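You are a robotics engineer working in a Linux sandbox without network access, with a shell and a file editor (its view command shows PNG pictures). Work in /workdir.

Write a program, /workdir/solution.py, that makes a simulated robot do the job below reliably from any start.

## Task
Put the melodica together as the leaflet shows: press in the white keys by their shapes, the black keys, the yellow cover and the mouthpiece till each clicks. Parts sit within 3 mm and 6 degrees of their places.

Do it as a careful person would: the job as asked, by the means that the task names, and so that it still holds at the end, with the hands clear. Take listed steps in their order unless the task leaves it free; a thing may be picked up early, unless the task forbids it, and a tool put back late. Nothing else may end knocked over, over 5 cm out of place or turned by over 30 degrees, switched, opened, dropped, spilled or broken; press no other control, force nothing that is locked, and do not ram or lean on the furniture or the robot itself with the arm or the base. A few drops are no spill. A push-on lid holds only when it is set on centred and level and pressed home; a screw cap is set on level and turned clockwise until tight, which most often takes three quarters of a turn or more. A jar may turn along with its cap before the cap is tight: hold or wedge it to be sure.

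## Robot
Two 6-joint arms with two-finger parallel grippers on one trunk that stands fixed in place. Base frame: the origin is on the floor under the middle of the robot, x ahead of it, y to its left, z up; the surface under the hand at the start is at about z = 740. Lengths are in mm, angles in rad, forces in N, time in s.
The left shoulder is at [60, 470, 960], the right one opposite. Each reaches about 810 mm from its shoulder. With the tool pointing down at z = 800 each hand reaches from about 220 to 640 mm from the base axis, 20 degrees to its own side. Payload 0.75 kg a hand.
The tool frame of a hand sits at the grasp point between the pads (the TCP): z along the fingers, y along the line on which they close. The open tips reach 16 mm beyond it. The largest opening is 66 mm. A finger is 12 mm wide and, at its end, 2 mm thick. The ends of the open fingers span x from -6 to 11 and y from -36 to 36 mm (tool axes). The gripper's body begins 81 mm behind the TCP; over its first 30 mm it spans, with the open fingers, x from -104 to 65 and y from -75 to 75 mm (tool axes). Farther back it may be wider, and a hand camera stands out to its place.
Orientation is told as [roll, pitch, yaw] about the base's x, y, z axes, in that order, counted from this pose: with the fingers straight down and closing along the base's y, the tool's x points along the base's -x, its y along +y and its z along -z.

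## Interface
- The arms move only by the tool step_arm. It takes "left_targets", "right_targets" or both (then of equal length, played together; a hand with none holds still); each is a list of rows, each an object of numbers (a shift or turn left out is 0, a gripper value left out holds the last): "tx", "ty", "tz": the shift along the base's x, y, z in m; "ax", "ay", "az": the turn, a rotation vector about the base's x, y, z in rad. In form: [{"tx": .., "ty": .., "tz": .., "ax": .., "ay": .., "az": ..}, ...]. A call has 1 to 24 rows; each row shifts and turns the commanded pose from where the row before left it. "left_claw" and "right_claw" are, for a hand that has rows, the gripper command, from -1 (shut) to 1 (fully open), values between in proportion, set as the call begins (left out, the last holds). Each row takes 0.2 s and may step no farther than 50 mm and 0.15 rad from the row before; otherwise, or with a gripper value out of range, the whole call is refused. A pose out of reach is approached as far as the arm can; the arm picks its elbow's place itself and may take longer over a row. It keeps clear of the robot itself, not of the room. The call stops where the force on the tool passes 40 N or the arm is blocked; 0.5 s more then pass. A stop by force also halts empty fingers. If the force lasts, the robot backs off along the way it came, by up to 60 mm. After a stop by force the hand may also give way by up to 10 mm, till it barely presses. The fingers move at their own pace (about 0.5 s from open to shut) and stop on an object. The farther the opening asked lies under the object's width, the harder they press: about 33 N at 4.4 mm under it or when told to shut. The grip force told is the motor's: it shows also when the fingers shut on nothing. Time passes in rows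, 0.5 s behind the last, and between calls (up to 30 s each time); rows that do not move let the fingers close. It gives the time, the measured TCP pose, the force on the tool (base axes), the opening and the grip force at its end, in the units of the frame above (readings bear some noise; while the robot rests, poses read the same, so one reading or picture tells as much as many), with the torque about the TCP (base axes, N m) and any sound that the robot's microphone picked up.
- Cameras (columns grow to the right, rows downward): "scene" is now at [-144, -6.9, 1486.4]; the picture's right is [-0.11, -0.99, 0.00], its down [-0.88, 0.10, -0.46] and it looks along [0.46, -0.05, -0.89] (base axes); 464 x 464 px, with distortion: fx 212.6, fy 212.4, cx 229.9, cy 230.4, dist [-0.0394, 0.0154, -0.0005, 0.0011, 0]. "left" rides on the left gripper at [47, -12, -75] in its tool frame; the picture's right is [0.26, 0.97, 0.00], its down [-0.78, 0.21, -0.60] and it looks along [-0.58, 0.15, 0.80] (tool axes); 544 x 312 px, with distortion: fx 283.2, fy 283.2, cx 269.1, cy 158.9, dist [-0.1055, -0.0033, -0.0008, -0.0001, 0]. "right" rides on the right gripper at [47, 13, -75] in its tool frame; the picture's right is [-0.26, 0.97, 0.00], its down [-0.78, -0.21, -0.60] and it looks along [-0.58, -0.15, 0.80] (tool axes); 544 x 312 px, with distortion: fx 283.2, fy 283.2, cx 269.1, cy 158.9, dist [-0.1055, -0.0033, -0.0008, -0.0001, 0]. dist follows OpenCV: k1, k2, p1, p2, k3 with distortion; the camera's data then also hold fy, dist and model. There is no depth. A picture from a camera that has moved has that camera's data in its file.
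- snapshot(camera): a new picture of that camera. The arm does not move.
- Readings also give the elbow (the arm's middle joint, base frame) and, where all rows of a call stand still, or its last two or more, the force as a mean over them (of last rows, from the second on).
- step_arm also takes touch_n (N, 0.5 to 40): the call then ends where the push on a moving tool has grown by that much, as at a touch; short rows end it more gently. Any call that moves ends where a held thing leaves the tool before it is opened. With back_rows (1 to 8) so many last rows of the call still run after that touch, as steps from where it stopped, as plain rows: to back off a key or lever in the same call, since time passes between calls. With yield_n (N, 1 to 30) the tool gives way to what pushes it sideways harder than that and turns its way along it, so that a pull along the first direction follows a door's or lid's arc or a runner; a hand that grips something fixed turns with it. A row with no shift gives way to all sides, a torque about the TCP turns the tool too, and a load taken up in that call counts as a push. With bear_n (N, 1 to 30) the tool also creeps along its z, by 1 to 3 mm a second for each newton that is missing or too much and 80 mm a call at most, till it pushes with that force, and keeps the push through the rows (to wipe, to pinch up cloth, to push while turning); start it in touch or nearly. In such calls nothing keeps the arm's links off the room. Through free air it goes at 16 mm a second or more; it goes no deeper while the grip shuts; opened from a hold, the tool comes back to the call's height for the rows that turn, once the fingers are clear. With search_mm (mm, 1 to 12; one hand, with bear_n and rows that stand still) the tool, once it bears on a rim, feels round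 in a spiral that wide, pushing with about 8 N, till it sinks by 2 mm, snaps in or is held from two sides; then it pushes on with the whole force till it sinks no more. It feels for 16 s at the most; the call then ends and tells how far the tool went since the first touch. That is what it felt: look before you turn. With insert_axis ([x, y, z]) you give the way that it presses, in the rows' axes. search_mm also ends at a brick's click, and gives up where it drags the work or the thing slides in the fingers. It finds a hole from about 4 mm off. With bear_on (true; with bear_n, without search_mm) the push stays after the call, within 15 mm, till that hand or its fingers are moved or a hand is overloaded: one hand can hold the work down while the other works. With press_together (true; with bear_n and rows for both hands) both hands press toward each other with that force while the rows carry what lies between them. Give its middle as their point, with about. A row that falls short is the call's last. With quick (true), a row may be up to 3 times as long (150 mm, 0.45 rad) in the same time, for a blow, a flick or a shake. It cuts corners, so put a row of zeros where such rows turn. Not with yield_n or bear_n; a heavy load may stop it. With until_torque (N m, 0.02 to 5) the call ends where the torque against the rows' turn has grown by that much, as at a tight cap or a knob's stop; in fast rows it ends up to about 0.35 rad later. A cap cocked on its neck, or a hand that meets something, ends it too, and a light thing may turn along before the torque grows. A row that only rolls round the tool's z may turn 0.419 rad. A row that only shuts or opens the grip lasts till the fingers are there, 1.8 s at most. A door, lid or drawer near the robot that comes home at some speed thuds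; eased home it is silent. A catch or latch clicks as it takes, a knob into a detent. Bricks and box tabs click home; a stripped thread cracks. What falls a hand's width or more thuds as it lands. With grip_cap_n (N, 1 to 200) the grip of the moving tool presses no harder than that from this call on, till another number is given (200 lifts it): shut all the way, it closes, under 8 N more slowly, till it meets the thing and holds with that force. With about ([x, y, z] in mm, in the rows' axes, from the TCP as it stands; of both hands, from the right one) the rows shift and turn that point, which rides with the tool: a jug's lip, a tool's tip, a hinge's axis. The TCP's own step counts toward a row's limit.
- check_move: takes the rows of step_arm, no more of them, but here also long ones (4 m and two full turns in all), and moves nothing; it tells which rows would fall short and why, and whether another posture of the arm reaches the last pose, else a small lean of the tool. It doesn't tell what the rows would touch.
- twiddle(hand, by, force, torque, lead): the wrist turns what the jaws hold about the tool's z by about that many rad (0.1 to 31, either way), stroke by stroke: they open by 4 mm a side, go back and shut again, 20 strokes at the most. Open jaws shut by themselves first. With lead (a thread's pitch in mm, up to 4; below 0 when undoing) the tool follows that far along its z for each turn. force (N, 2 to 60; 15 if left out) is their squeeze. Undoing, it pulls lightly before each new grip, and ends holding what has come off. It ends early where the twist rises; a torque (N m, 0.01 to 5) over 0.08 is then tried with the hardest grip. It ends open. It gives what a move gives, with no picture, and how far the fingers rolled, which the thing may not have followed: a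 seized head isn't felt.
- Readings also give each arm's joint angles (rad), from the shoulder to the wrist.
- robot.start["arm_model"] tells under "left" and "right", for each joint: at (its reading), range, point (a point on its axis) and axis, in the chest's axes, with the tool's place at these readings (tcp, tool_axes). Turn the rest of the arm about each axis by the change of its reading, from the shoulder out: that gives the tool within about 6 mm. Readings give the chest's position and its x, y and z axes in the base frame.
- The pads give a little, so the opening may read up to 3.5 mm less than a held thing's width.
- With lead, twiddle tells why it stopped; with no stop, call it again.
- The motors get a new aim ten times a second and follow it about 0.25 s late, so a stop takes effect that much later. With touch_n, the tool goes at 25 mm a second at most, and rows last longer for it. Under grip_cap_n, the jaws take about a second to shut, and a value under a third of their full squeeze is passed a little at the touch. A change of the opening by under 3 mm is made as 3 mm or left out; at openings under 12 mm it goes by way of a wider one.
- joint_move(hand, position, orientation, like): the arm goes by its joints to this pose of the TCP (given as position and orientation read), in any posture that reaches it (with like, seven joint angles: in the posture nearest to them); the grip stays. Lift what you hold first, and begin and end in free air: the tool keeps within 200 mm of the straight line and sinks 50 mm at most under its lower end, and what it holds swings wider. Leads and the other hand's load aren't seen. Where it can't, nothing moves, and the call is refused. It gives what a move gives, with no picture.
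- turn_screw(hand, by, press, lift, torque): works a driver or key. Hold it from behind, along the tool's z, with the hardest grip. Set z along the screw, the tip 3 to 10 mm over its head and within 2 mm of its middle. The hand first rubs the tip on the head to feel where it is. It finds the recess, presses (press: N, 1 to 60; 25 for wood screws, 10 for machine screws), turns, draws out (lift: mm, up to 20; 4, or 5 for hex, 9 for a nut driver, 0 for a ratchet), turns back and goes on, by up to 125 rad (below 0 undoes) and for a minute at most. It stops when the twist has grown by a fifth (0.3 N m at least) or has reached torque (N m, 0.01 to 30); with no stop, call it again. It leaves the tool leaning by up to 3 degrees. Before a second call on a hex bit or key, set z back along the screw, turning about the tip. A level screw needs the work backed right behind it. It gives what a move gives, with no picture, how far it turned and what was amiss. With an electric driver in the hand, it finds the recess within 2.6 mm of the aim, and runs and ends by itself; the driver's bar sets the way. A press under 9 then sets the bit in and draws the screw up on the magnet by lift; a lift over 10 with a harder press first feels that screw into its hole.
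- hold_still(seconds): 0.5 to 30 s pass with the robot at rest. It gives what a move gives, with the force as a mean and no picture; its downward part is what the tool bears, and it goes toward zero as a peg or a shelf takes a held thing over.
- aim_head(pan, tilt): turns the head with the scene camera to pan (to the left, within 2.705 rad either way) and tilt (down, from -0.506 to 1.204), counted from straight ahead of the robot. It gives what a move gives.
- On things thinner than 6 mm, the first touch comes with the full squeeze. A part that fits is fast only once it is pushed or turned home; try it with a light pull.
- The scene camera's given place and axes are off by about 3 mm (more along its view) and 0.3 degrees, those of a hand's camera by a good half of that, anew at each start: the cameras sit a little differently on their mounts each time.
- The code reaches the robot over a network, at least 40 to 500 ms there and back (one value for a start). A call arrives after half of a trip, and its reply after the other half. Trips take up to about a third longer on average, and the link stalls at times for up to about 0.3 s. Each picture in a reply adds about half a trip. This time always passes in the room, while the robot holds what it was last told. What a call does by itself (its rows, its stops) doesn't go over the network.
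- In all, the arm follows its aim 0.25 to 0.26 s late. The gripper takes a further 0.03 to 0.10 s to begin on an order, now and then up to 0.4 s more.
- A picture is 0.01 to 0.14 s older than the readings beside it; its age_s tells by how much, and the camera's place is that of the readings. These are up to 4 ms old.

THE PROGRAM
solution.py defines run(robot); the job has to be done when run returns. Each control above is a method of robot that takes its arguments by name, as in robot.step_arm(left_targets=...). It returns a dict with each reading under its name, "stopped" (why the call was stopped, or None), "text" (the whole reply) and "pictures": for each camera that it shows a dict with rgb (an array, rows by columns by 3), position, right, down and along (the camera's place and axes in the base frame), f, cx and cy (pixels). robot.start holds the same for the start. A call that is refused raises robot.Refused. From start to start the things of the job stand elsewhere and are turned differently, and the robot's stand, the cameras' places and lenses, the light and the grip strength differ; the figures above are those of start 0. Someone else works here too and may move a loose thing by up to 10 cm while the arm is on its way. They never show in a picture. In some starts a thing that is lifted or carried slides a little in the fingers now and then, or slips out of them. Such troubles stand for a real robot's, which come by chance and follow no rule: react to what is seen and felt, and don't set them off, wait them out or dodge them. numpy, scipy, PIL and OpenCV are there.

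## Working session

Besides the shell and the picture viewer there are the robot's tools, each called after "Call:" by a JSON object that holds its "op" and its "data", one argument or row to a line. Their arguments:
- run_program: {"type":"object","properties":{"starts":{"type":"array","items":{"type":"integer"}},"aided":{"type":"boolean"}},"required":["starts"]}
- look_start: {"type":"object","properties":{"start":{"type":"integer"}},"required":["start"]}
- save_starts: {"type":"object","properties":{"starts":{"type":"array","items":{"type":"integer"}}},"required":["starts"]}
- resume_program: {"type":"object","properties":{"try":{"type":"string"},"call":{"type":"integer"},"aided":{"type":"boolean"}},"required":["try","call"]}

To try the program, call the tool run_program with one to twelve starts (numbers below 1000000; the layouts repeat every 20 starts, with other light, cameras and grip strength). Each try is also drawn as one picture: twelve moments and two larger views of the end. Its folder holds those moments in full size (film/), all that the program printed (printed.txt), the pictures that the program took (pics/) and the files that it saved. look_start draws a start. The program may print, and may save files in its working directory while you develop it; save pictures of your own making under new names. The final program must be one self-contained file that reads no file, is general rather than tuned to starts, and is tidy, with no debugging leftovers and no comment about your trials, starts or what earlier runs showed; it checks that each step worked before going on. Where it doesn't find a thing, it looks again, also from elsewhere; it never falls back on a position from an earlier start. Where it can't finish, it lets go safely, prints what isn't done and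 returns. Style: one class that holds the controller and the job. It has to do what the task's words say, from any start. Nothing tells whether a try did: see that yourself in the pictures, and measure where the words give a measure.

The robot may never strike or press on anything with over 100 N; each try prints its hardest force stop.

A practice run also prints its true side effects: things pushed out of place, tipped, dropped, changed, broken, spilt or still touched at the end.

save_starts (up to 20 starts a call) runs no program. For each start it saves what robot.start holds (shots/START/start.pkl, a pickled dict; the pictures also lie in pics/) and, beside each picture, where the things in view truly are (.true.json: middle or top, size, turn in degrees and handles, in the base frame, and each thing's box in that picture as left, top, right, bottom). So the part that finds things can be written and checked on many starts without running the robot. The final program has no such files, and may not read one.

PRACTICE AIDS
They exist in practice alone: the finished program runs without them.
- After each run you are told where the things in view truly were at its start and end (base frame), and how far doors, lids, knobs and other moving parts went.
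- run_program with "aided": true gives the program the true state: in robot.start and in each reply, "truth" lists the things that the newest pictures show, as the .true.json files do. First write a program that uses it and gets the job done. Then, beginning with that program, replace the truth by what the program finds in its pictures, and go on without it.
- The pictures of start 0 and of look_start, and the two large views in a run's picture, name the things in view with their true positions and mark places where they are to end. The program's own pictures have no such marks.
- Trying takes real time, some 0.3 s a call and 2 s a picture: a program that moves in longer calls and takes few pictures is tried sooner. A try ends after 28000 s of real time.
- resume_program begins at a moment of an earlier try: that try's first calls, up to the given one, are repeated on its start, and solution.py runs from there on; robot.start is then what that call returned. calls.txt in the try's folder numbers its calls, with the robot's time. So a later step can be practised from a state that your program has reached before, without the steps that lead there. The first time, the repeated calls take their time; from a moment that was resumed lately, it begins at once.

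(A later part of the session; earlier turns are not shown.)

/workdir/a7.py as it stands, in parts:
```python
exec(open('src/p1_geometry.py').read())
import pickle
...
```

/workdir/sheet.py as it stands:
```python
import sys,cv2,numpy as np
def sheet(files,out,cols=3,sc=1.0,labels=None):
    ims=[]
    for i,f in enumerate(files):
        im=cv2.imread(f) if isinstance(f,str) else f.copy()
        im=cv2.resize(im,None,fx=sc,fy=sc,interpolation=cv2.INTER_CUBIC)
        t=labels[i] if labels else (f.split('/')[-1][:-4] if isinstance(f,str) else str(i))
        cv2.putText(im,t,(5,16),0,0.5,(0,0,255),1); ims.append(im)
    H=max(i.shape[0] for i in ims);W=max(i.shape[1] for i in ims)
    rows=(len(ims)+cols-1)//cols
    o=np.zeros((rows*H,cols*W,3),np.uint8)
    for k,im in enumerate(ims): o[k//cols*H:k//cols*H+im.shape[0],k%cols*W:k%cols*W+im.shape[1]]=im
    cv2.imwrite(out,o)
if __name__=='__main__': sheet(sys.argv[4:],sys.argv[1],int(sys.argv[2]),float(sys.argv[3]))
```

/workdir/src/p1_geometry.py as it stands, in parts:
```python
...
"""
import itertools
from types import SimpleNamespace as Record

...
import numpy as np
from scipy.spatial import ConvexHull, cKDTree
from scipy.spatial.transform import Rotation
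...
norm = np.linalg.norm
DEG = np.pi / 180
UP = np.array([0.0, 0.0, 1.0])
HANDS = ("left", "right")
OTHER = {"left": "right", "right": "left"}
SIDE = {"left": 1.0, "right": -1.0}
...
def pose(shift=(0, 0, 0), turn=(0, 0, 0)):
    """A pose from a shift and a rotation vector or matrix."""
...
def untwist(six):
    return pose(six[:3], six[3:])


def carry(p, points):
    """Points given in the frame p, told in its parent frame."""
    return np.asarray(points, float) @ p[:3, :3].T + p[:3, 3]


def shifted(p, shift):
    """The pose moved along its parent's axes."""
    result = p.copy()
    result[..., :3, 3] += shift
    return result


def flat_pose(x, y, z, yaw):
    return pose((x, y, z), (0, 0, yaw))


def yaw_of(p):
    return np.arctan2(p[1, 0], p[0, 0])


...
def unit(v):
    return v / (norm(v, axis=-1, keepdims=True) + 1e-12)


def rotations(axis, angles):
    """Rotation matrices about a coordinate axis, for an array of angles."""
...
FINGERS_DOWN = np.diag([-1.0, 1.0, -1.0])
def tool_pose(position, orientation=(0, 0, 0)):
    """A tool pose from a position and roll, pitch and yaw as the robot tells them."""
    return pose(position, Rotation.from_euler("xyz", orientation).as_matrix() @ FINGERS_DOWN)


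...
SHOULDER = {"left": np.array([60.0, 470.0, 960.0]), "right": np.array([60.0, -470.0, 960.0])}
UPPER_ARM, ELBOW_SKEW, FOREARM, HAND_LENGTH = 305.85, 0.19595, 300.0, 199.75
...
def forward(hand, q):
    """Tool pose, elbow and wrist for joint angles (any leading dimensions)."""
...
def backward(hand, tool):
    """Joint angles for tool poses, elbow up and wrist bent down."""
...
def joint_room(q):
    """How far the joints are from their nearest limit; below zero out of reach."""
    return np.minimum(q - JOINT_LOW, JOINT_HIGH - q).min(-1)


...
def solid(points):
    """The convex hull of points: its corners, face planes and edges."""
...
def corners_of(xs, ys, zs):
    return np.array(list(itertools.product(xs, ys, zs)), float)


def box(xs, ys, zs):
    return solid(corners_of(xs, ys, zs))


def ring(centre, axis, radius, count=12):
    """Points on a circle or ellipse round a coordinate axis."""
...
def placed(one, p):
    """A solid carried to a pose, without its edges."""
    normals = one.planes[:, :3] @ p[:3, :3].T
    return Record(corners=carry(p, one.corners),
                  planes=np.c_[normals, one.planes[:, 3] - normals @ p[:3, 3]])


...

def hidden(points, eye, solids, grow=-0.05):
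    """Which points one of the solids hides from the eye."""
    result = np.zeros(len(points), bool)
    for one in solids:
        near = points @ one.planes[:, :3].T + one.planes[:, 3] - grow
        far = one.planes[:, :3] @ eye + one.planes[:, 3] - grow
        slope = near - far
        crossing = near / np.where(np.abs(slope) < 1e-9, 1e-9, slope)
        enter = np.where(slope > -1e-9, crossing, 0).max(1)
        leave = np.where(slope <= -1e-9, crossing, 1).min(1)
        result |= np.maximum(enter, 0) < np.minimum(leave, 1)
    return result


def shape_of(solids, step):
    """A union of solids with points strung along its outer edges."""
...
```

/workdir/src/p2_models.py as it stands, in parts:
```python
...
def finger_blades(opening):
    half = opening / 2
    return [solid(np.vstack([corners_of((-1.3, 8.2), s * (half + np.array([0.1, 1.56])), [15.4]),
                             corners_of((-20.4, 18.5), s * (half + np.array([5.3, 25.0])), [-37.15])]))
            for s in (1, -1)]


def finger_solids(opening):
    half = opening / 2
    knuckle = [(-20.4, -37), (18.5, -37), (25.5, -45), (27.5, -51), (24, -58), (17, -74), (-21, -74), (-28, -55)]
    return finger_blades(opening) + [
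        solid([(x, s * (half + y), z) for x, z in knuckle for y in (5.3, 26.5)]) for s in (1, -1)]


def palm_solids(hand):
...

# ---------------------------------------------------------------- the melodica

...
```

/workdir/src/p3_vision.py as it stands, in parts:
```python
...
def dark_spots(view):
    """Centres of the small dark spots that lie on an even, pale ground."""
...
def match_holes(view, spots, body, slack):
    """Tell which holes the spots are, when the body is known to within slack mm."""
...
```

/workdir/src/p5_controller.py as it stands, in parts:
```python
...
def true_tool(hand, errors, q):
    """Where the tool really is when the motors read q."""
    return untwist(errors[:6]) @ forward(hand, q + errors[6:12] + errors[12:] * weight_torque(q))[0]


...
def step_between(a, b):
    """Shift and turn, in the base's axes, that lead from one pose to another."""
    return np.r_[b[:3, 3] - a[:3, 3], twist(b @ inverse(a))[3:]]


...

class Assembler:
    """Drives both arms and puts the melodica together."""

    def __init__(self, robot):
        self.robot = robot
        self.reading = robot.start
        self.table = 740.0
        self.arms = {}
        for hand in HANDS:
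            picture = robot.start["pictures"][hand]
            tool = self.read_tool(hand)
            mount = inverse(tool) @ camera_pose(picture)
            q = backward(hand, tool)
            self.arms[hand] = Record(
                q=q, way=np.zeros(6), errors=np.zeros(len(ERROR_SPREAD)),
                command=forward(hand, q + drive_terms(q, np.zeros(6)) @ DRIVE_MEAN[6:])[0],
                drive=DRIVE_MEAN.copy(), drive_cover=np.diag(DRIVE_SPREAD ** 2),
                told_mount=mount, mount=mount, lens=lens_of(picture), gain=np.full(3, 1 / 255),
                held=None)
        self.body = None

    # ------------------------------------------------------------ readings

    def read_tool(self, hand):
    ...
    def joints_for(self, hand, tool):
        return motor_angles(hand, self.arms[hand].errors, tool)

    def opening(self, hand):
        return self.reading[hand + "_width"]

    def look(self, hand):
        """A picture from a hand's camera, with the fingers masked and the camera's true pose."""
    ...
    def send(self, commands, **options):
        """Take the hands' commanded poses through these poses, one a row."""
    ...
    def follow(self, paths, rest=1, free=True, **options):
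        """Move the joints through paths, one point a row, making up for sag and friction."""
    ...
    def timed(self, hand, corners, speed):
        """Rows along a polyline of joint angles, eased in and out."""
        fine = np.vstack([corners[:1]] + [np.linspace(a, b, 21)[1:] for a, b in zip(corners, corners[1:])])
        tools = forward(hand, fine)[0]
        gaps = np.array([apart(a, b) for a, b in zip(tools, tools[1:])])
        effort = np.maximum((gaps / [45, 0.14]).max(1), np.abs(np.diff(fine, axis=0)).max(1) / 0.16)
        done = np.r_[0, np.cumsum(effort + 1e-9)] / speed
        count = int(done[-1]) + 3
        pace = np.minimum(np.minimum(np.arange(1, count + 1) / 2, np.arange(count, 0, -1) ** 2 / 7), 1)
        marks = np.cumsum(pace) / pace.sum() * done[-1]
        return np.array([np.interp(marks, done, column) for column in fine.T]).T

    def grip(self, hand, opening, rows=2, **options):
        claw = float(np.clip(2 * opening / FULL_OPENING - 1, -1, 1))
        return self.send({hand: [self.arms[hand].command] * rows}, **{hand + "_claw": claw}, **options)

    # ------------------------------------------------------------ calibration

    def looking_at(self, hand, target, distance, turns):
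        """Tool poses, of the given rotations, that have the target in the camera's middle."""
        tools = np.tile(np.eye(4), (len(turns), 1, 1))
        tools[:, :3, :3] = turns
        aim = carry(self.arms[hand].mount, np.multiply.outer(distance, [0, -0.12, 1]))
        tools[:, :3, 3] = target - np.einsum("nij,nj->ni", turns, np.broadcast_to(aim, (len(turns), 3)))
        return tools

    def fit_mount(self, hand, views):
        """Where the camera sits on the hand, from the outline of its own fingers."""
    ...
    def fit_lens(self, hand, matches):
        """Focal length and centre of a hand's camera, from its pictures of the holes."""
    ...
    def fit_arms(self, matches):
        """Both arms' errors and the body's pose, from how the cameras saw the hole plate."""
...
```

View /workdir/v/b2.png

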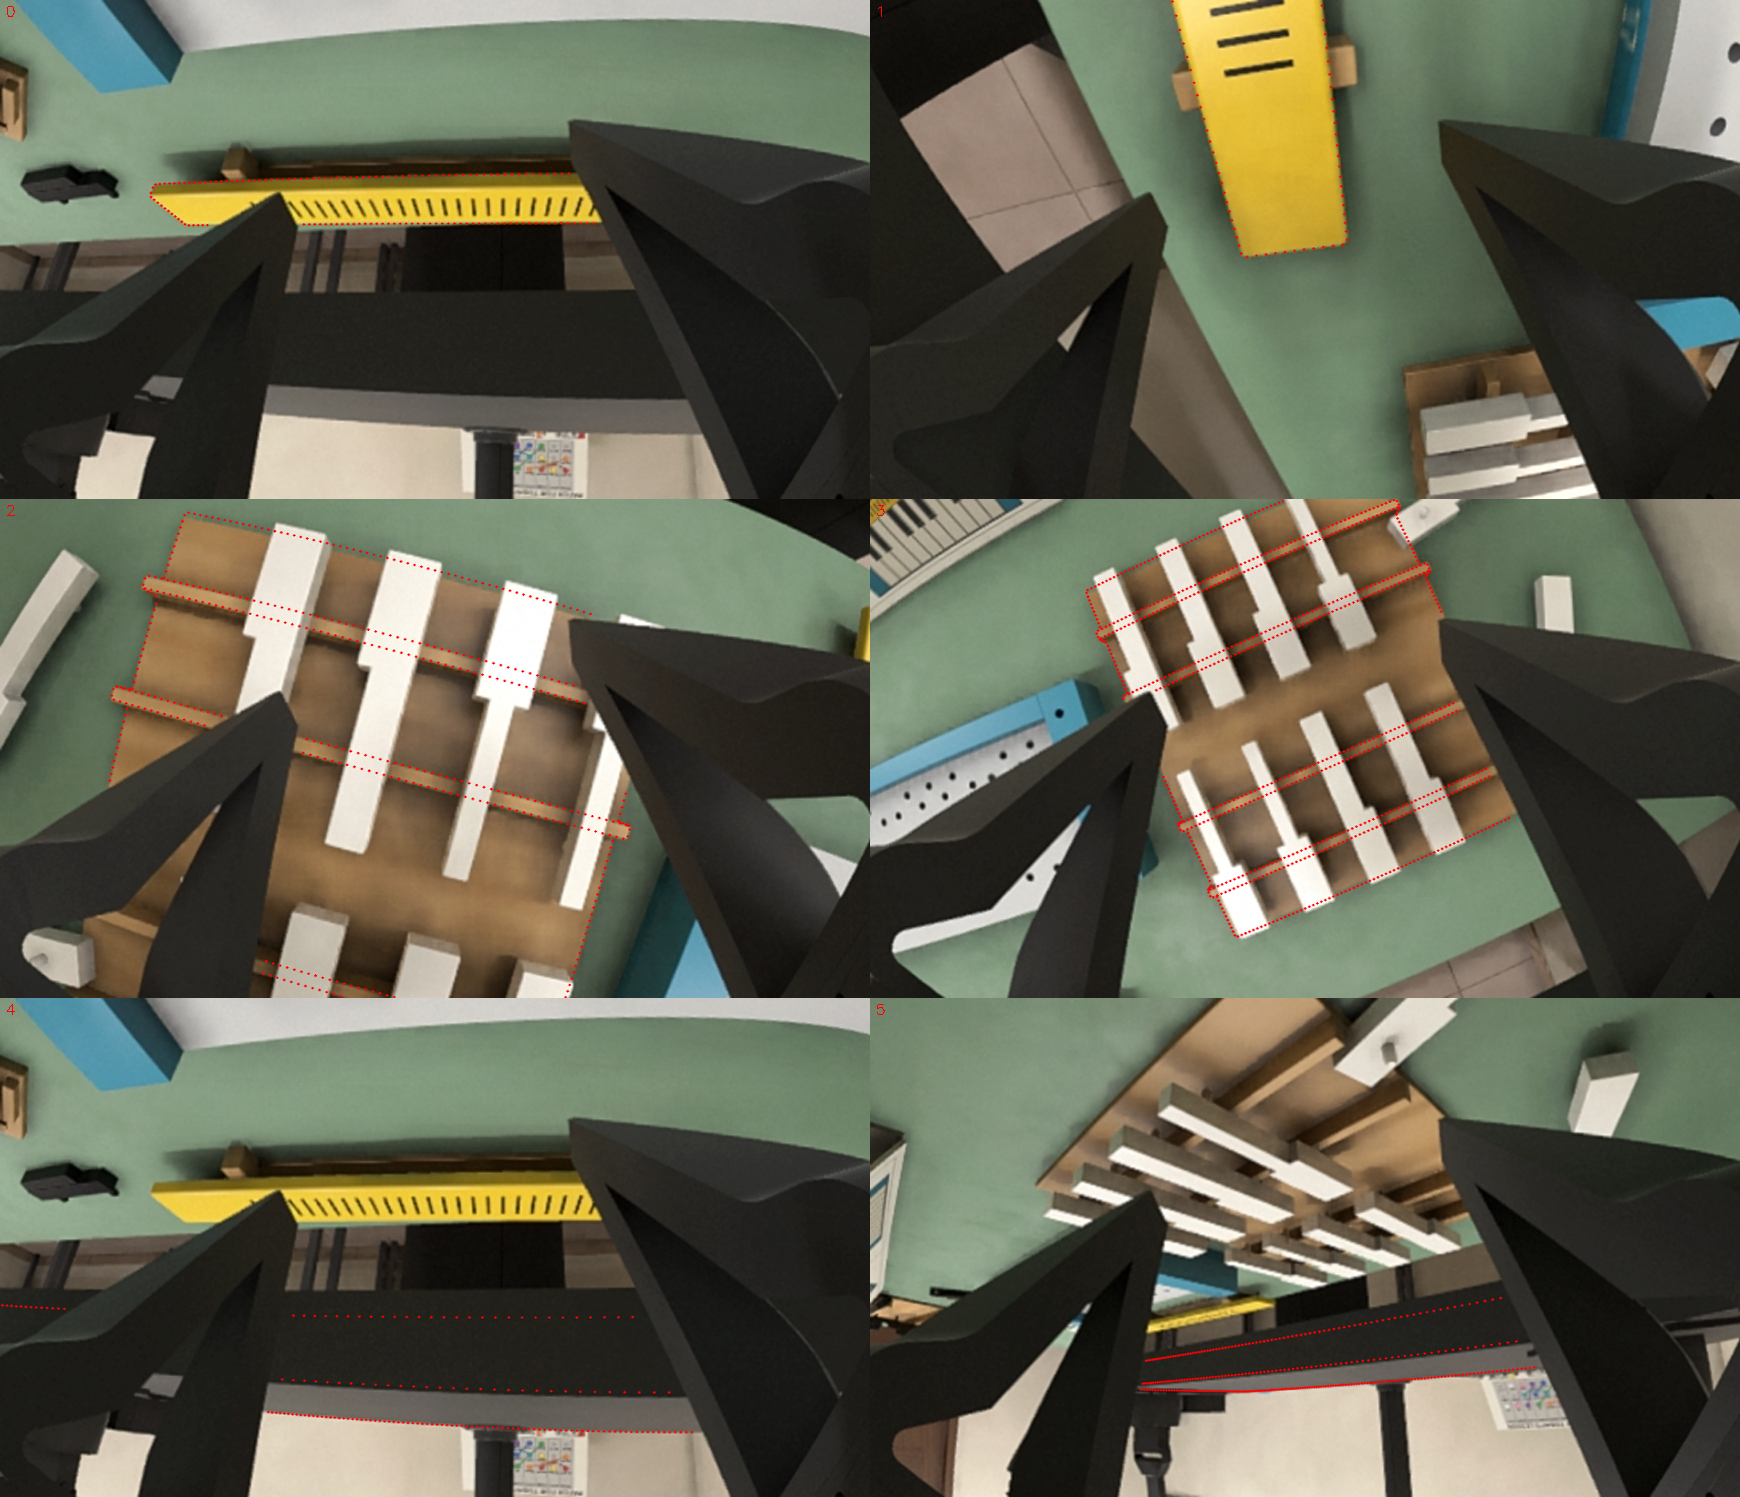

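```bash
cd /workdir && python - <<'E'
s=open('src/p2_models.py').read()
i=s.index('# ---------------------------------------------------------------- the melodica')
s=s[:i]+'''def hand_solids(hand, opening):
    return finger_solids(opening) + palm_solids(hand)


@functools.lru_cache(None)
def hand_points(hand, opening, fine):
    """Points all over a gripper; if fine, they lie close together near the fingertips."""
    points = [skin(hand_solids(hand, opening), 11 if fine else 24)]
    if fine:
        blades = skin(finger_blades(opening), 2.5)
        points.append(blades[blades[:, 2] > -8])
    return np.vstack(points)


def arm_solids(hand, q, opening):
    tool, elbow, wrist = forward(hand, q)
    forearm = pose(elbow, rotations(2, q[0]) @ rotations(1, q[1] + q[2]))
    return [placed(one, tool) for one in hand_solids(hand, opening)] + [placed(FOREARM_SOLID, forearm)]


FOREARM_RADIUS = 45.0
FOREARM_SOLID = solid(np.vstack([ring((0, 0, z), 2, FOREARM_RADIUS, 8) for z in (-40, FOREARM)]))
TRUNK = [box((-300, 177), (-610, 610), (700, 834))] + [
    solid(np.vstack([ring((*SHOULDER[hand][:2], z), 2, 85, 8) for z in (830, 1010)])) for hand in HANDS]


# ---------------------------------------------------------------- the melodica

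PITCH = 21.5
PLATE_Z, BODY_Z, PEG_LENGTH = 24.5, 36.5, 9.0
WHITE_ORDER = ("L", "M", "R", "L", "M", "M", "R", "L", "M", "R")
TAIL = {"L": (-10.15, 4.7), "M": (-4.7, 4.7), "R": (-4.7, 10.15)}
WHITE_X, WHITE_Y = PITCH * (np.arange(10) - 4.5), -6.5
BLACK_X, BLACK_Y = PITCH * np.array([-4.0, -3, -1, 0, 1, 3, 4]), 17.6
COVER_Y = 49.5
PEGS = {kind: [(0, -36), (np.mean(TAIL[kind]), 36)] for kind in TAIL}
PEGS.update(black=[(0, -23.1), (0, 23.1)], cover=[(-119, 0), (119, 0)])
KEY_SEATS = ([(kind, pose((x, WHITE_Y, PLATE_Z))) for kind, x in zip(WHITE_ORDER, WHITE_X)]
             + [("black", pose((x, BLACK_Y, PLATE_Z))) for x in BLACK_X])
HOLES = np.array([carry(seat, (*peg, 0)) for kind, seat in KEY_SEATS for peg in PEGS[kind]])


def peg_solids(kind):
    return [solid(np.vstack([ring((*peg, z), 2, radius) for z, radius in ((0, 2.5), (-6.5, 2.5), (-PEG_LENGTH, 1))]))
            for peg in PEGS[kind]]


def white_solids(kind):
    return [box((-10.15, 10.15), (-56, -11.1), (0, 12)), box(TAIL[kind], (-11.1, 56), (0, 12))] + peg_solids(kind)


def cover_solids():
    return [solid(np.vstack([corners_of((-134, 134), (-16, 16), (1, 7)),
                             corners_of((-133, 133), (-15, 15), (0, 8))]))] + peg_solids("cover")


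def rack_solids(length, width, rails, height):
    return [box((-length / 2, length / 2), (-width / 2, width / 2), (0, 5))] + [
        box((side * x - 3, side * x + 3), (-width / 2, width / 2), (5, height)) for x in rails for side in (1, -1)]


BODY = shape_of([box((side * 108.5, side * 135), (-65, 66.5), (0, BODY_Z)) for side in (1, -1)]
                + [box((-108.5, 108.5), (50.5, 66.5), (0, BODY_Z)),
                   box((-108.5, 108.5), (-64.6, 50.5), (0, PLATE_Z))], 4)
SHAPES = {kind: shape_of(white_solids(kind), 2.5) for kind in TAIL}
SHAPES.update(cover=shape_of(cover_solids(), 3))
WHITE_RACK = shape_of(rack_solids(264, 220, (46, 94), 17), 6)
LEAFLET = shape_of([solid(carry(pose(turn=(0, 0.55, 0)), corners_of((0, 3), (-211, 211), (0, 303))))], 10)
'''
open('src/p2_models.py','w').write(s)
s=open('src/p1_geometry.py').read()
s=s.replace("import itertools\n","import functools\nimport itertools\n")
s=s.replace('''def hidden(points''','''def skin(solids, step):
    """Points about a step apart on the solids' surfaces, their corners among them."""
    points = [one.corners for one in solids]
    count = sum(map(len, points))
    for one in solids:
        for triangle in one.corners[ConvexHull(one.corners).simplices]:
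            cuts = int(2 * np.ptp(triangle, axis=0).max() / step) + 1
            a, b = np.nonzero(np.add.outer(np.arange(cuts + 1), np.arange(cuts + 1)) <= cuts)
            points.append(np.c_[a, b, cuts - a - b] @ triangle / cuts)
    points = np.vstack(points)
    return points[np.union1d(np.arange(count), np.unique(np.round(points / step), axis=0, return_index=True)[1])]


def room(poses, points, solids, most):
    """For each pose of a set of points, how near they come to the solids, up to most mm."""
    poses = np.asarray(poses, np.float32).reshape(-1, 4, 4)
    result = np.full(len(poses), float(most))
    points = np.c_[points, np.ones(len(points))].astype(np.float32)
    for chunk in np.array_split(np.arange(len(poses)), len(poses) * len(points) // 100000 + 1):
        if not len(chunk):
            continue
        cloud = np.array([(poses[chunk, axis] @ points.T).ravel() for axis in range(3)])
        gaps = np.full(cloud.shape[1], most, np.float32)
        first, last = cloud.min(1), cloud.max(1)
        for one in solids:
            low, high = one.corners.min(0) - most, one.corners.max(0) + most
            if (low < last).all() and (high > first).all():
                near = np.flatnonzero((cloud[2] > float(low[2])) & (cloud[2] < float(high[2])))
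                for axis in (0, 1):
                    near = near[(cloud[axis, near] > low[axis]) & (cloud[axis, near] < high[axis])]
                gaps[near] = np.minimum(gaps[near], (one.planes[:, :3] @ cloud[:, near] + one.planes[:, 3:]).max(0))
        result[chunk] = gaps.reshape(len(chunk), -1).min(1)
    return result


def hidden(points''')
open('src/p1_geometry.py','w').write(s)
s=open('src/p5_controller.py').read()
s=s.replace('''    # ------------------------------------------------------------ calibration
''','''    # ------------------------------------------------------------ paths

    def true_joints(self, hand, q):
        return q + self.arms[hand].errors[6:12]

    def arm_obstacles(self, hand, q=None):
        """An arm, with what it holds, as solids."""
        arm = self.arms[hand]
        q = arm.q if q is None else q
        solids = [placed(one, untwist(arm.errors[:6]))
                  for one in arm_solids(hand, self.true_joints(hand, q), self.opening(hand))]
        if arm.held:
            solids += [placed(one, true_tool(hand, arm.errors, q) @ arm.held.pose)
                       for one in SHAPES[arm.held.kind].solids]
        return solids

    def clutter(self):
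        """The layer over the table in which all the low things lie."""
        return [box((0, 1200), (-1000, 1000), (600, self.table + 42))]

    def arm_room(self, hand, q, solids, most=30.0, opening=None):
        """How near the arm and its load come to the solids, or the hand to its forearm."""
        arm = self.arms[hand]
        q = self.true_joints(hand, np.reshape(q, (-1, 6)))
        tools, elbows, wrists = forward(hand, q)
        points = hand_points(hand, round(self.opening(hand) if opening is None else opening, -1), False)
        if arm.held:
            points = np.vstack([points, carry(arm.held.pose, SHAPES[arm.held.kind].points[::8])])
        forearms = np.tile(np.eye(4), (len(q), 1, 1))
        forearms[:, :3, 2], forearms[:, :3, 3] = unit(wrists - elbows), elbows
        axis = np.outer(np.linspace(0, FOREARM, 11), UP)
        wrist_bend = np.tile(np.eye(4), (len(q), 1, 1))
        wrist_bend[:, :3, :3] = rotations(1, q[:, 4]) @ rotations(2, q[:, 5])
        wrist_bend = pose((0, 0, FOREARM)) @ wrist_bend @ pose((0, 0, HAND_LENGTH))
        return np.minimum.reduce([
            room(untwist(arm.errors[:6]) @ tools, points, solids, most),
            room(forearms, axis, solids, most + FOREARM_RADIUS) - FOREARM_RADIUS,
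            room(wrist_bend, points[norm(points[:, :2], axis=1) > 60], [FOREARM_SOLID], most) + 10])

    def route(self, hand, goal, margin=22.0):
        """A short polyline of joint angles that leads to the goal clear of everything."""
        start = self.arms[hand].q
        groups = [self.fixtures + self.arm_obstacles(OTHER[hand]), self.clutter()]
        ends = [self.arm_room(hand, [start, goal], solids) for solids in groups]
        known = {}

        def clear(i, j):
            if (i, j) not in known:
                q = np.linspace(nodes[i], nodes[j], int(effort_between(nodes[i], nodes[j]) / 14) + 3)
                away = np.array([effort_between(q, start), effort_between(q, goal)]).T
                known[i, j] = all(
                    (self.arm_room(hand, q[part], solids) >= np.minimum((end - 2 + 0.1 * away[part]).min(1), margin)).all()
                    for part in (np.s_[2::5], np.s_[:]) for solids, end in zip(groups, ends))
            return known[i, j]

        nodes = np.array([start, goal])
        if clear(0, 1):
            return nodes
        tools = forward(hand, np.linspace(start, goal, 5))[0]
        for count in (25, 120):
            shifts = self.dice.uniform((-90, -30, 0), (40, 160, 130), (count, 3)) * self.dice.random((count, 1)) \\
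                * [1, SIDE[hand], 1] * (1 if count < 100 else 2)
            shifts = np.vstack([np.outer((30, 70), UP), shifts])
            between = np.vstack([backward(hand, shifted(tools, shift)) for shift in shifts]
                                + [backward(hand, tools @ pose((0, 0, -60))), REST[hand][None]])
            between = between[joint_room(between) > 0.02]
            between = between[self.arm_room(hand, between, groups[0] + groups[1]) > margin]
            nodes, known = np.vstack([start, goal, between]), {(0, 1): False}
            lengths = effort_between(nodes[:, None], nodes[None]) + 40
            for _ in range(3 * count):
                total, before = dijkstra(lengths, indices=0, return_predecessors=True)
                if np.isinf(total[1]):
                    break
                path = [1]
                while path[0]:
                    path.insert(0, before[path[0]])
                blocked = next((pair for pair in zip(path, path[1:]) if not clear(*pair)), None)
                if blocked is None:
                    return nodes[path]
                lengths[blocked] = 0
        return None

    def travel(self, hand, tool):
        """Take a hand to a pose through free air."""
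        goal = self.joints_for(hand, tool)
        corners = self.route(hand, goal) if joint_room(goal) > 0 else None
        if corners is None:
            raise Setback("no way for the %s hand" % hand)
        if not self.follow({hand: self.timed(hand, corners, 1.6)}, quick=True):
            raise Setback("the %s hand was stopped on its way" % hand)

    # ------------------------------------------------------------ calibration
''')
s=s.replace('''class Assembler:''','''REST = {hand: backward(hand, tool_pose((330, 400 * SIDE[hand], 940))) for hand in HANDS}


def effort_between(a, b):
    """About how far, in mm, some point of the arm moves from one posture to another."""
    return norm((a - b) * [520, 520, 400, 230, 230, 120], axis=-1)


class Setback(Exception):
    """A step did not work and has to be tried anew."""


class Assembler:''')
s=s.replace("        self.body = None\n","        self.body = None\n        self.fixtures = list(TRUNK)\n        self.dice = np.random.default_rng(0)\n")
s=s.replace("np.vstack([corners[:1]] + [np.linspace(a, b, 21)[1:] for a, b in zip(corners, corners[1:])])","np.vstack([corners[:1]] + [np.linspace(a, b, 21)[1:] for a, b in zip(corners, corners[1:])])")
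open('src/p5_controller.py','w').write(s)
s=open('src/p1_geometry.py').read()
s=s.replace("from scipy.spatial import","from scipy.sparse.csgraph import dijkstra\nfrom scipy.spatial import",1)
open('src/p1_geometry.py','w').write(s)
E
cat > exp2.py <<'E'
from dev import *
U=np.array([1,1,1,57.3,57.3,57.3])
class Spy:
    def __init__(s,r): s.r=r; s.start=r.start; s.Refused=r.Refused; s.f=open('texts.txt','w'); s.n=0
    def __getattr__(s,k):
        def f(**kw):
            o=getattr(s.r,k)(**kw); s.n+=1; s.last=o
            if 'truth' in o and o['truth']: s.truth=o['truth']
            s.f.write('#%d %s %s\n%s\n'%(s.n,k,{a:(len(b) if 'targets' in a else b) for a,b in kw.items()},o['text'] if k!='snapshot' else '')); s.f.flush(); return o
        return f
class X(Assembler):
    log=[]
    def __init__(s,robot):
        super().__init__(Spy(robot))
    def say(s,*a): print('#%d t%.0f'%(s.robot.n,s.reading['time_s']),*a,file=open('trace.txt','a'))
    def fixed0(s,leaf=(622,-20,740,.01),wall=-612):
        s.fixtures+=[placed(LEAFLET.solids[0],flat_pose(*leaf)),box((-300,1200),(-1200,wall),(0,2000))]
    def jm(s,h,T):
        t=time.process_time(); s.travel(h,T); s.say('jm',h,step_between(T,s.tool(h))*U,'cpu %.2f'%(time.process_time()-t))
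    def home(s,h): s.jm(h,forward(h,REST[h])[0])
    def views(s,h,c,dist,n,elev=-.3,low=None,N=4000,spread=.8):
        turns=Rotation.from_euler('xyz',s.dice.uniform(-1,1,(N,3))*[spread,spread,3.14]).as_matrix()@FINGERS_DOWN
        T=s.looking_at(h,np.array(c,float),s.dice.uniform(*np.broadcast_to(dist,2),N),turns); q=s.joints_for(h,T); cam=T@s.arms[h].mount
        ok=np.flatnonzero((joint_room(q)>.1)&(cam[:,2,2]<elev))
        ok=ok[s.arm_room(h,q[ok],s.fixtures+s.arm_obstacles(OTHER[h])+(s.clutter() if low is None else [box((0,1000),(-900,900),(0,low-20))]))>20]
        return T[ok],q[ok],cam[ok,:3,2]
    def calib(s):
        b=[t for t in s.robot.start['truth'] if 'body' in t['name']][0]
        s.body=flat_pose(*b['centre'][:2],740,b['yaw']*DEG)
        s.home('left'); M={}
        for h in('right','left'):
            T,q,_=s.views(h,s.body[:3,3]+[0,0,25],(170,330),0,-.72)
            ch=[int(np.argmin(norm(q-s.arms[h].q,axis=1)))]; w=np.array([3,2,1.5,1,1,.6])
            while len(ch)<9: ch.append(int(np.argmax(norm((q[:,None]-q[ch])*w,axis=2).min(1))))
            ch.sort(key=lambda i:q[i,5]*SIDE[h]); M[h]=[];V=[]
            for k,i in enumerate(ch):
                s.jm(h,T[i]); q0=s.arms[h].q; v=s.look(h); m=match_holes(v,dark_spots(v),s.body,60); V.append(v); s.say('settle',(v.q-q0)*1000)
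                if m: m.q=v.q; M[h].append(m)
                else: print('no match')
            s.grip(h,25,3); V.append(s.look(h)); V.append(V[-1]); V.append(V[-1]); s.grip(h,66)
            s.fit_lens(h,M[h]); s.fit_mount(h,V); s.home(h)
        s.M=M
        print('rms',s.fit_arms(M),s.body[:3,3],yaw_of(s.body)/DEG)
    def orbit(s,h,tag,c,dist,n,zmin=800,elev=-.3):
        T,q,d=s.views(h,c,dist,n,elev,zmin)
        if not len(T): print('no view',tag); return
        ch=[int(np.argmin(d[:,2]))]
        while len(ch)<n: ch.append(int(np.argmax(norm(d[:,None]-d[ch],axis=2).min(1))))
        ch.sort(key=lambda i:q[i,5])
        for i in ch:
            try: s.jm(h,T[i]); s.keep(s.look(h),tag)
            except Setback as e: print(tag,e,s.reading['stopped'])
    def keep(s,v,tag):
        w=Record(**vars(v)); w.tag=tag; w.rgb=v.rgb.astype(np.float16); w.clear=v.clear.astype(np.uint8); s.log.append(w); return v
    def mark(s):
        pickle.dump({k:v for k,v in vars(s).items() if k not in('robot','reading')},open('state%d.pkl'%s.robot.n,'wb')); print('mark',s.robot.n)
    def restore(s,run,n):
        vars(s).update(pickle.load(open(f'/workdir/runs/{run}/state{n}.pkl','rb'))); s.robot.n=n
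    def save(s):
        pickle.dump(dict(views=s.log,arms=s.arms,body=s.body),open('log.pkl','wb'))
def resumed(robot,run,n,cls=X):
    s=cls.__new__(cls); s.robot=Spy(robot); s.reading=robot.start; s.restore(run,n); return s
def load(run):
    d=pickle.load(open(f'/workdir/runs/{run}/log.pkl','rb'))
    for v in d['views']: v.rgb=v.rgb.astype(np.float32); v.clear=v.clear.astype(np.float32)
    return d
def im(v): return np.clip(v.rgb*255,0,255).astype(np.uint8)[:,:,::-1]
E
cat > solution.py <<'E'
import sys; sys.path.insert(0,'/workdir')
from exp2 import *
def run(robot):
    s=X(robot); s.fixed0()
    try:
        s.calib(); s.mark()
        s.orbit('left','b1',(288,209,745),(135,150),5,775)
        s.orbit('left','b2',(531,143,745),(135,150),4,785)
        s.orbit('left','mouth',(360,182,760),(125,145),6,785,-.1)
        s.orbit('left','brack',(575,345,750),220,5)
        s.orbit('left','end',(440,70,760),150,4,795,-.1)
        s.home('left')
        T=s.tool('left'); s.send({'left':[shifted(T,[40*k,0,0]) for k in range(1,13)]}); print(s.reading['text'][:600],s.reading['stopped'])
        s.send({'left':[shifted(s.arms['left'].command,[-40,0,0])]}); print(s.reading['text'][:400])
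    finally: s.save()
E
python -c "
from exp2 import *
print(len(hand_points('left',60,False)),len(hand_points('left',60,True)))"
```

```text
270 1407
```

Call:
{"op": "run_program", "data": {
  "starts": [0],
  "aided": true
}}

```text
start 0: the program ran to its end; ended at 169 s after 100 calls; force stops 0; side effects: none; picture: runs/007_start0/film.png
truly, at the start (base frame, mm): melodica body middle [430.0, -65.0, 758.0], turned -94.0 degrees; white melodica key middle [348.0, -378.0, 758.0], turned -90.0 degrees; white melodica key middle [348.0, -243.0, 758.0], turned -90.0 degrees; white melodica key middle [488.0, -333.0, 758.0], turned -90.0 degrees; white melodica key middle [373.0, -497.0, 750.0], turned 67.0 degrees; white melodica key middle [348.0, -288.0, 758.0], turned -90.0 degrees; white melodica key middle [488.0, -378.0, 758.0], turned -90.0 degrees; white melodica key middle [488.0, -243.0, 758.0], turned -90.0 degrees; white melodica key middle [348.0, -333.0, 758.0], turned -90.0 degrees; white melodica key middle [505.0, -489.0, 753.0], turned 12.0 degrees; white melodica key middle [488.0, -288.0, 758.0], turned -90.0 degrees; black melodica key middle [612.0, 443.0, 748.0], turned 76.0 degrees; black melodica key middle [567.0, 380.0, 762.0], turned -58.0 degrees; black melodica key middle [288.0, 209.0, 745.0], turned 2.0 degrees; black melodica key middle [531.0, 143.0, 745.0], turned 113.0 degrees; black melodica key middle [703.0, 405.0, 749.0], turned 40.0 degrees
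truly, at the end (base frame, mm): melodica body middle [430.0, -65.0, 758.0], turned -94.0 degrees; white melodica key middle [348.0, -378.0, 758.0], turned -90.0 degrees; white melodica key middle [348.0, -243.0, 758.0], turned -90.0 degrees; white melodica key middle [488.0, -333.0, 758.0], turned -90.0 degrees; white melodica key middle [373.0, -497.0, 750.0], turned 67.0 degrees; white melodica key middle [348.0, -288.0, 758.0], turned -90.0 degrees; white melodica key middle [488.0, -378.0, 758.0], turned -90.0 degrees; white melodica key middle [488.0, -243.0, 758.0], turned -90.0 degrees; white melodica key middle [348.0, -333.0, 758.0], turned -90.0 degrees; white melodica key middle [505.0, -489.0, 753.0], turned 12.0 degrees; white melodica key middle [488.0, -288.0, 758.0], turned -90.0 degrees; black melodica key middle [612.0, 443.0, 748.0], turned 76.0 degrees; black melodica key middle [567.0, 380.0, 762.0], turned -58.0 degrees; black melodica key middle [288.0, 209.0, 745.0], turned 2.0 degrees; black melodica key middle [531.0, 143.0, 745.0], turned 113.0 degrees; black melodica key middle [703.0, 405.0, 749.0], turned 40.0 degrees
rms 1.9202707145408429 [430.02 -63.35 740.39] -94.13223972659313
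mark 46
time_s: 168.2
left_position: [633.3, 399.6, 928.2]
left_orientation: [0.002, 0.021, 0.005]
left_ft_force: [-9.0, 1.0, 0.4]
left_wrist_torque: [-0.12, -0.18, -0.01]
left_width: 65.9
left_finger_force: 0.0
left_joint angles: [0.122, 1.066, 0.0, 0.253, 0.002, 1.845, 0.126]
left_elbow: [349.0, 434.9, 1053.0]
left hand out of reach, approached as far as the arm can: row 8 (row 8: the arm is stretched; short by 13.0 mm and 0.0 rad)
right_position: [331.2, -402.8, 941.0]
right_orientation: [-0.005, 0.007, 0.003]
right_ft_force: [8.4, 2.6, -0.9]
right_wrist_torque: [0.14, -0.25, -0.02]
right_width: 65 None
time_s: 169.3
left_position: [593.8, 401.0, 917.8]
left_orientation: [0.003, 0.042, 0.005]
left_ft_force: [24.1, -3.1, 0.7]
left_wrist_torque: [-0.09, 0.22, -0.03]
left_width: 65.9
left_finger_force: 0.0
left_joint angles: [0.127, 0.747, 0.0, 0.901, 0.002, 1.539, 0.131]
left_elbow: [305.2, 438.0, 1140.0]
right_position: [331.2, -402.7, 941.0]
right_orientation: [-0.005, 0.007, 0.003]
right_ft_forc
```

```bash
cd /workdir && head -12 runs/007_start0/trace.txt; cat > b1.py <<'E'
from exp2 import *
d=load('007_start0'); V=d['views']
sheet([im(v) for v in V],'v/b1.png',4,.92,['%d %s'%(i,v.tag) for i,v in enumerate(V)])
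E
python b1.py
```

```text
#1 t2 jm left [-0.3   1.7   5.3  -0.17 -0.17 -0.  ] cpu 0.03
#2 t6 jm right [ 0.33 -0.94 -1.9  -0.57  0.54  0.13] cpu 0.02
#3 t6 settle [ 0.14  1.42 -1.93  3.43  1.23 -2.24]
#4 t9 jm right [-0.72  1.18 -1.04  0.3   0.56  0.13] cpu 0.02
#5 t9 settle [ 0.75  1.23 -0.71 -2.66  1.36  3.29]
#6 t12 jm right [-0.71 -4.41 -7.08 -0.89  0.27 -0.16] cpu 0.02
#7 t12 settle [-0.26  0.61 -1.22  1.63  1.7  -1.49]
#8 t15 jm right [-2.61  2.19  1.73 -0.84  0.03  0.16] cpu 0.02
#9 t15 settle [ 0.6   0.52 -0.2   0.9   2.17 -1.32]
#10 t19 jm right [ 3.05  0.33 -0.94  0.14  0.7   0.24] cpu 0.02
#11 t19 settle [ 0.83 -1.16  2.23 -1.34 -2.25  0.96]
#12 t25 jm right [-0.74  0.1   0.05 -0.51 -0.24  0.14] cpu 0.02
```

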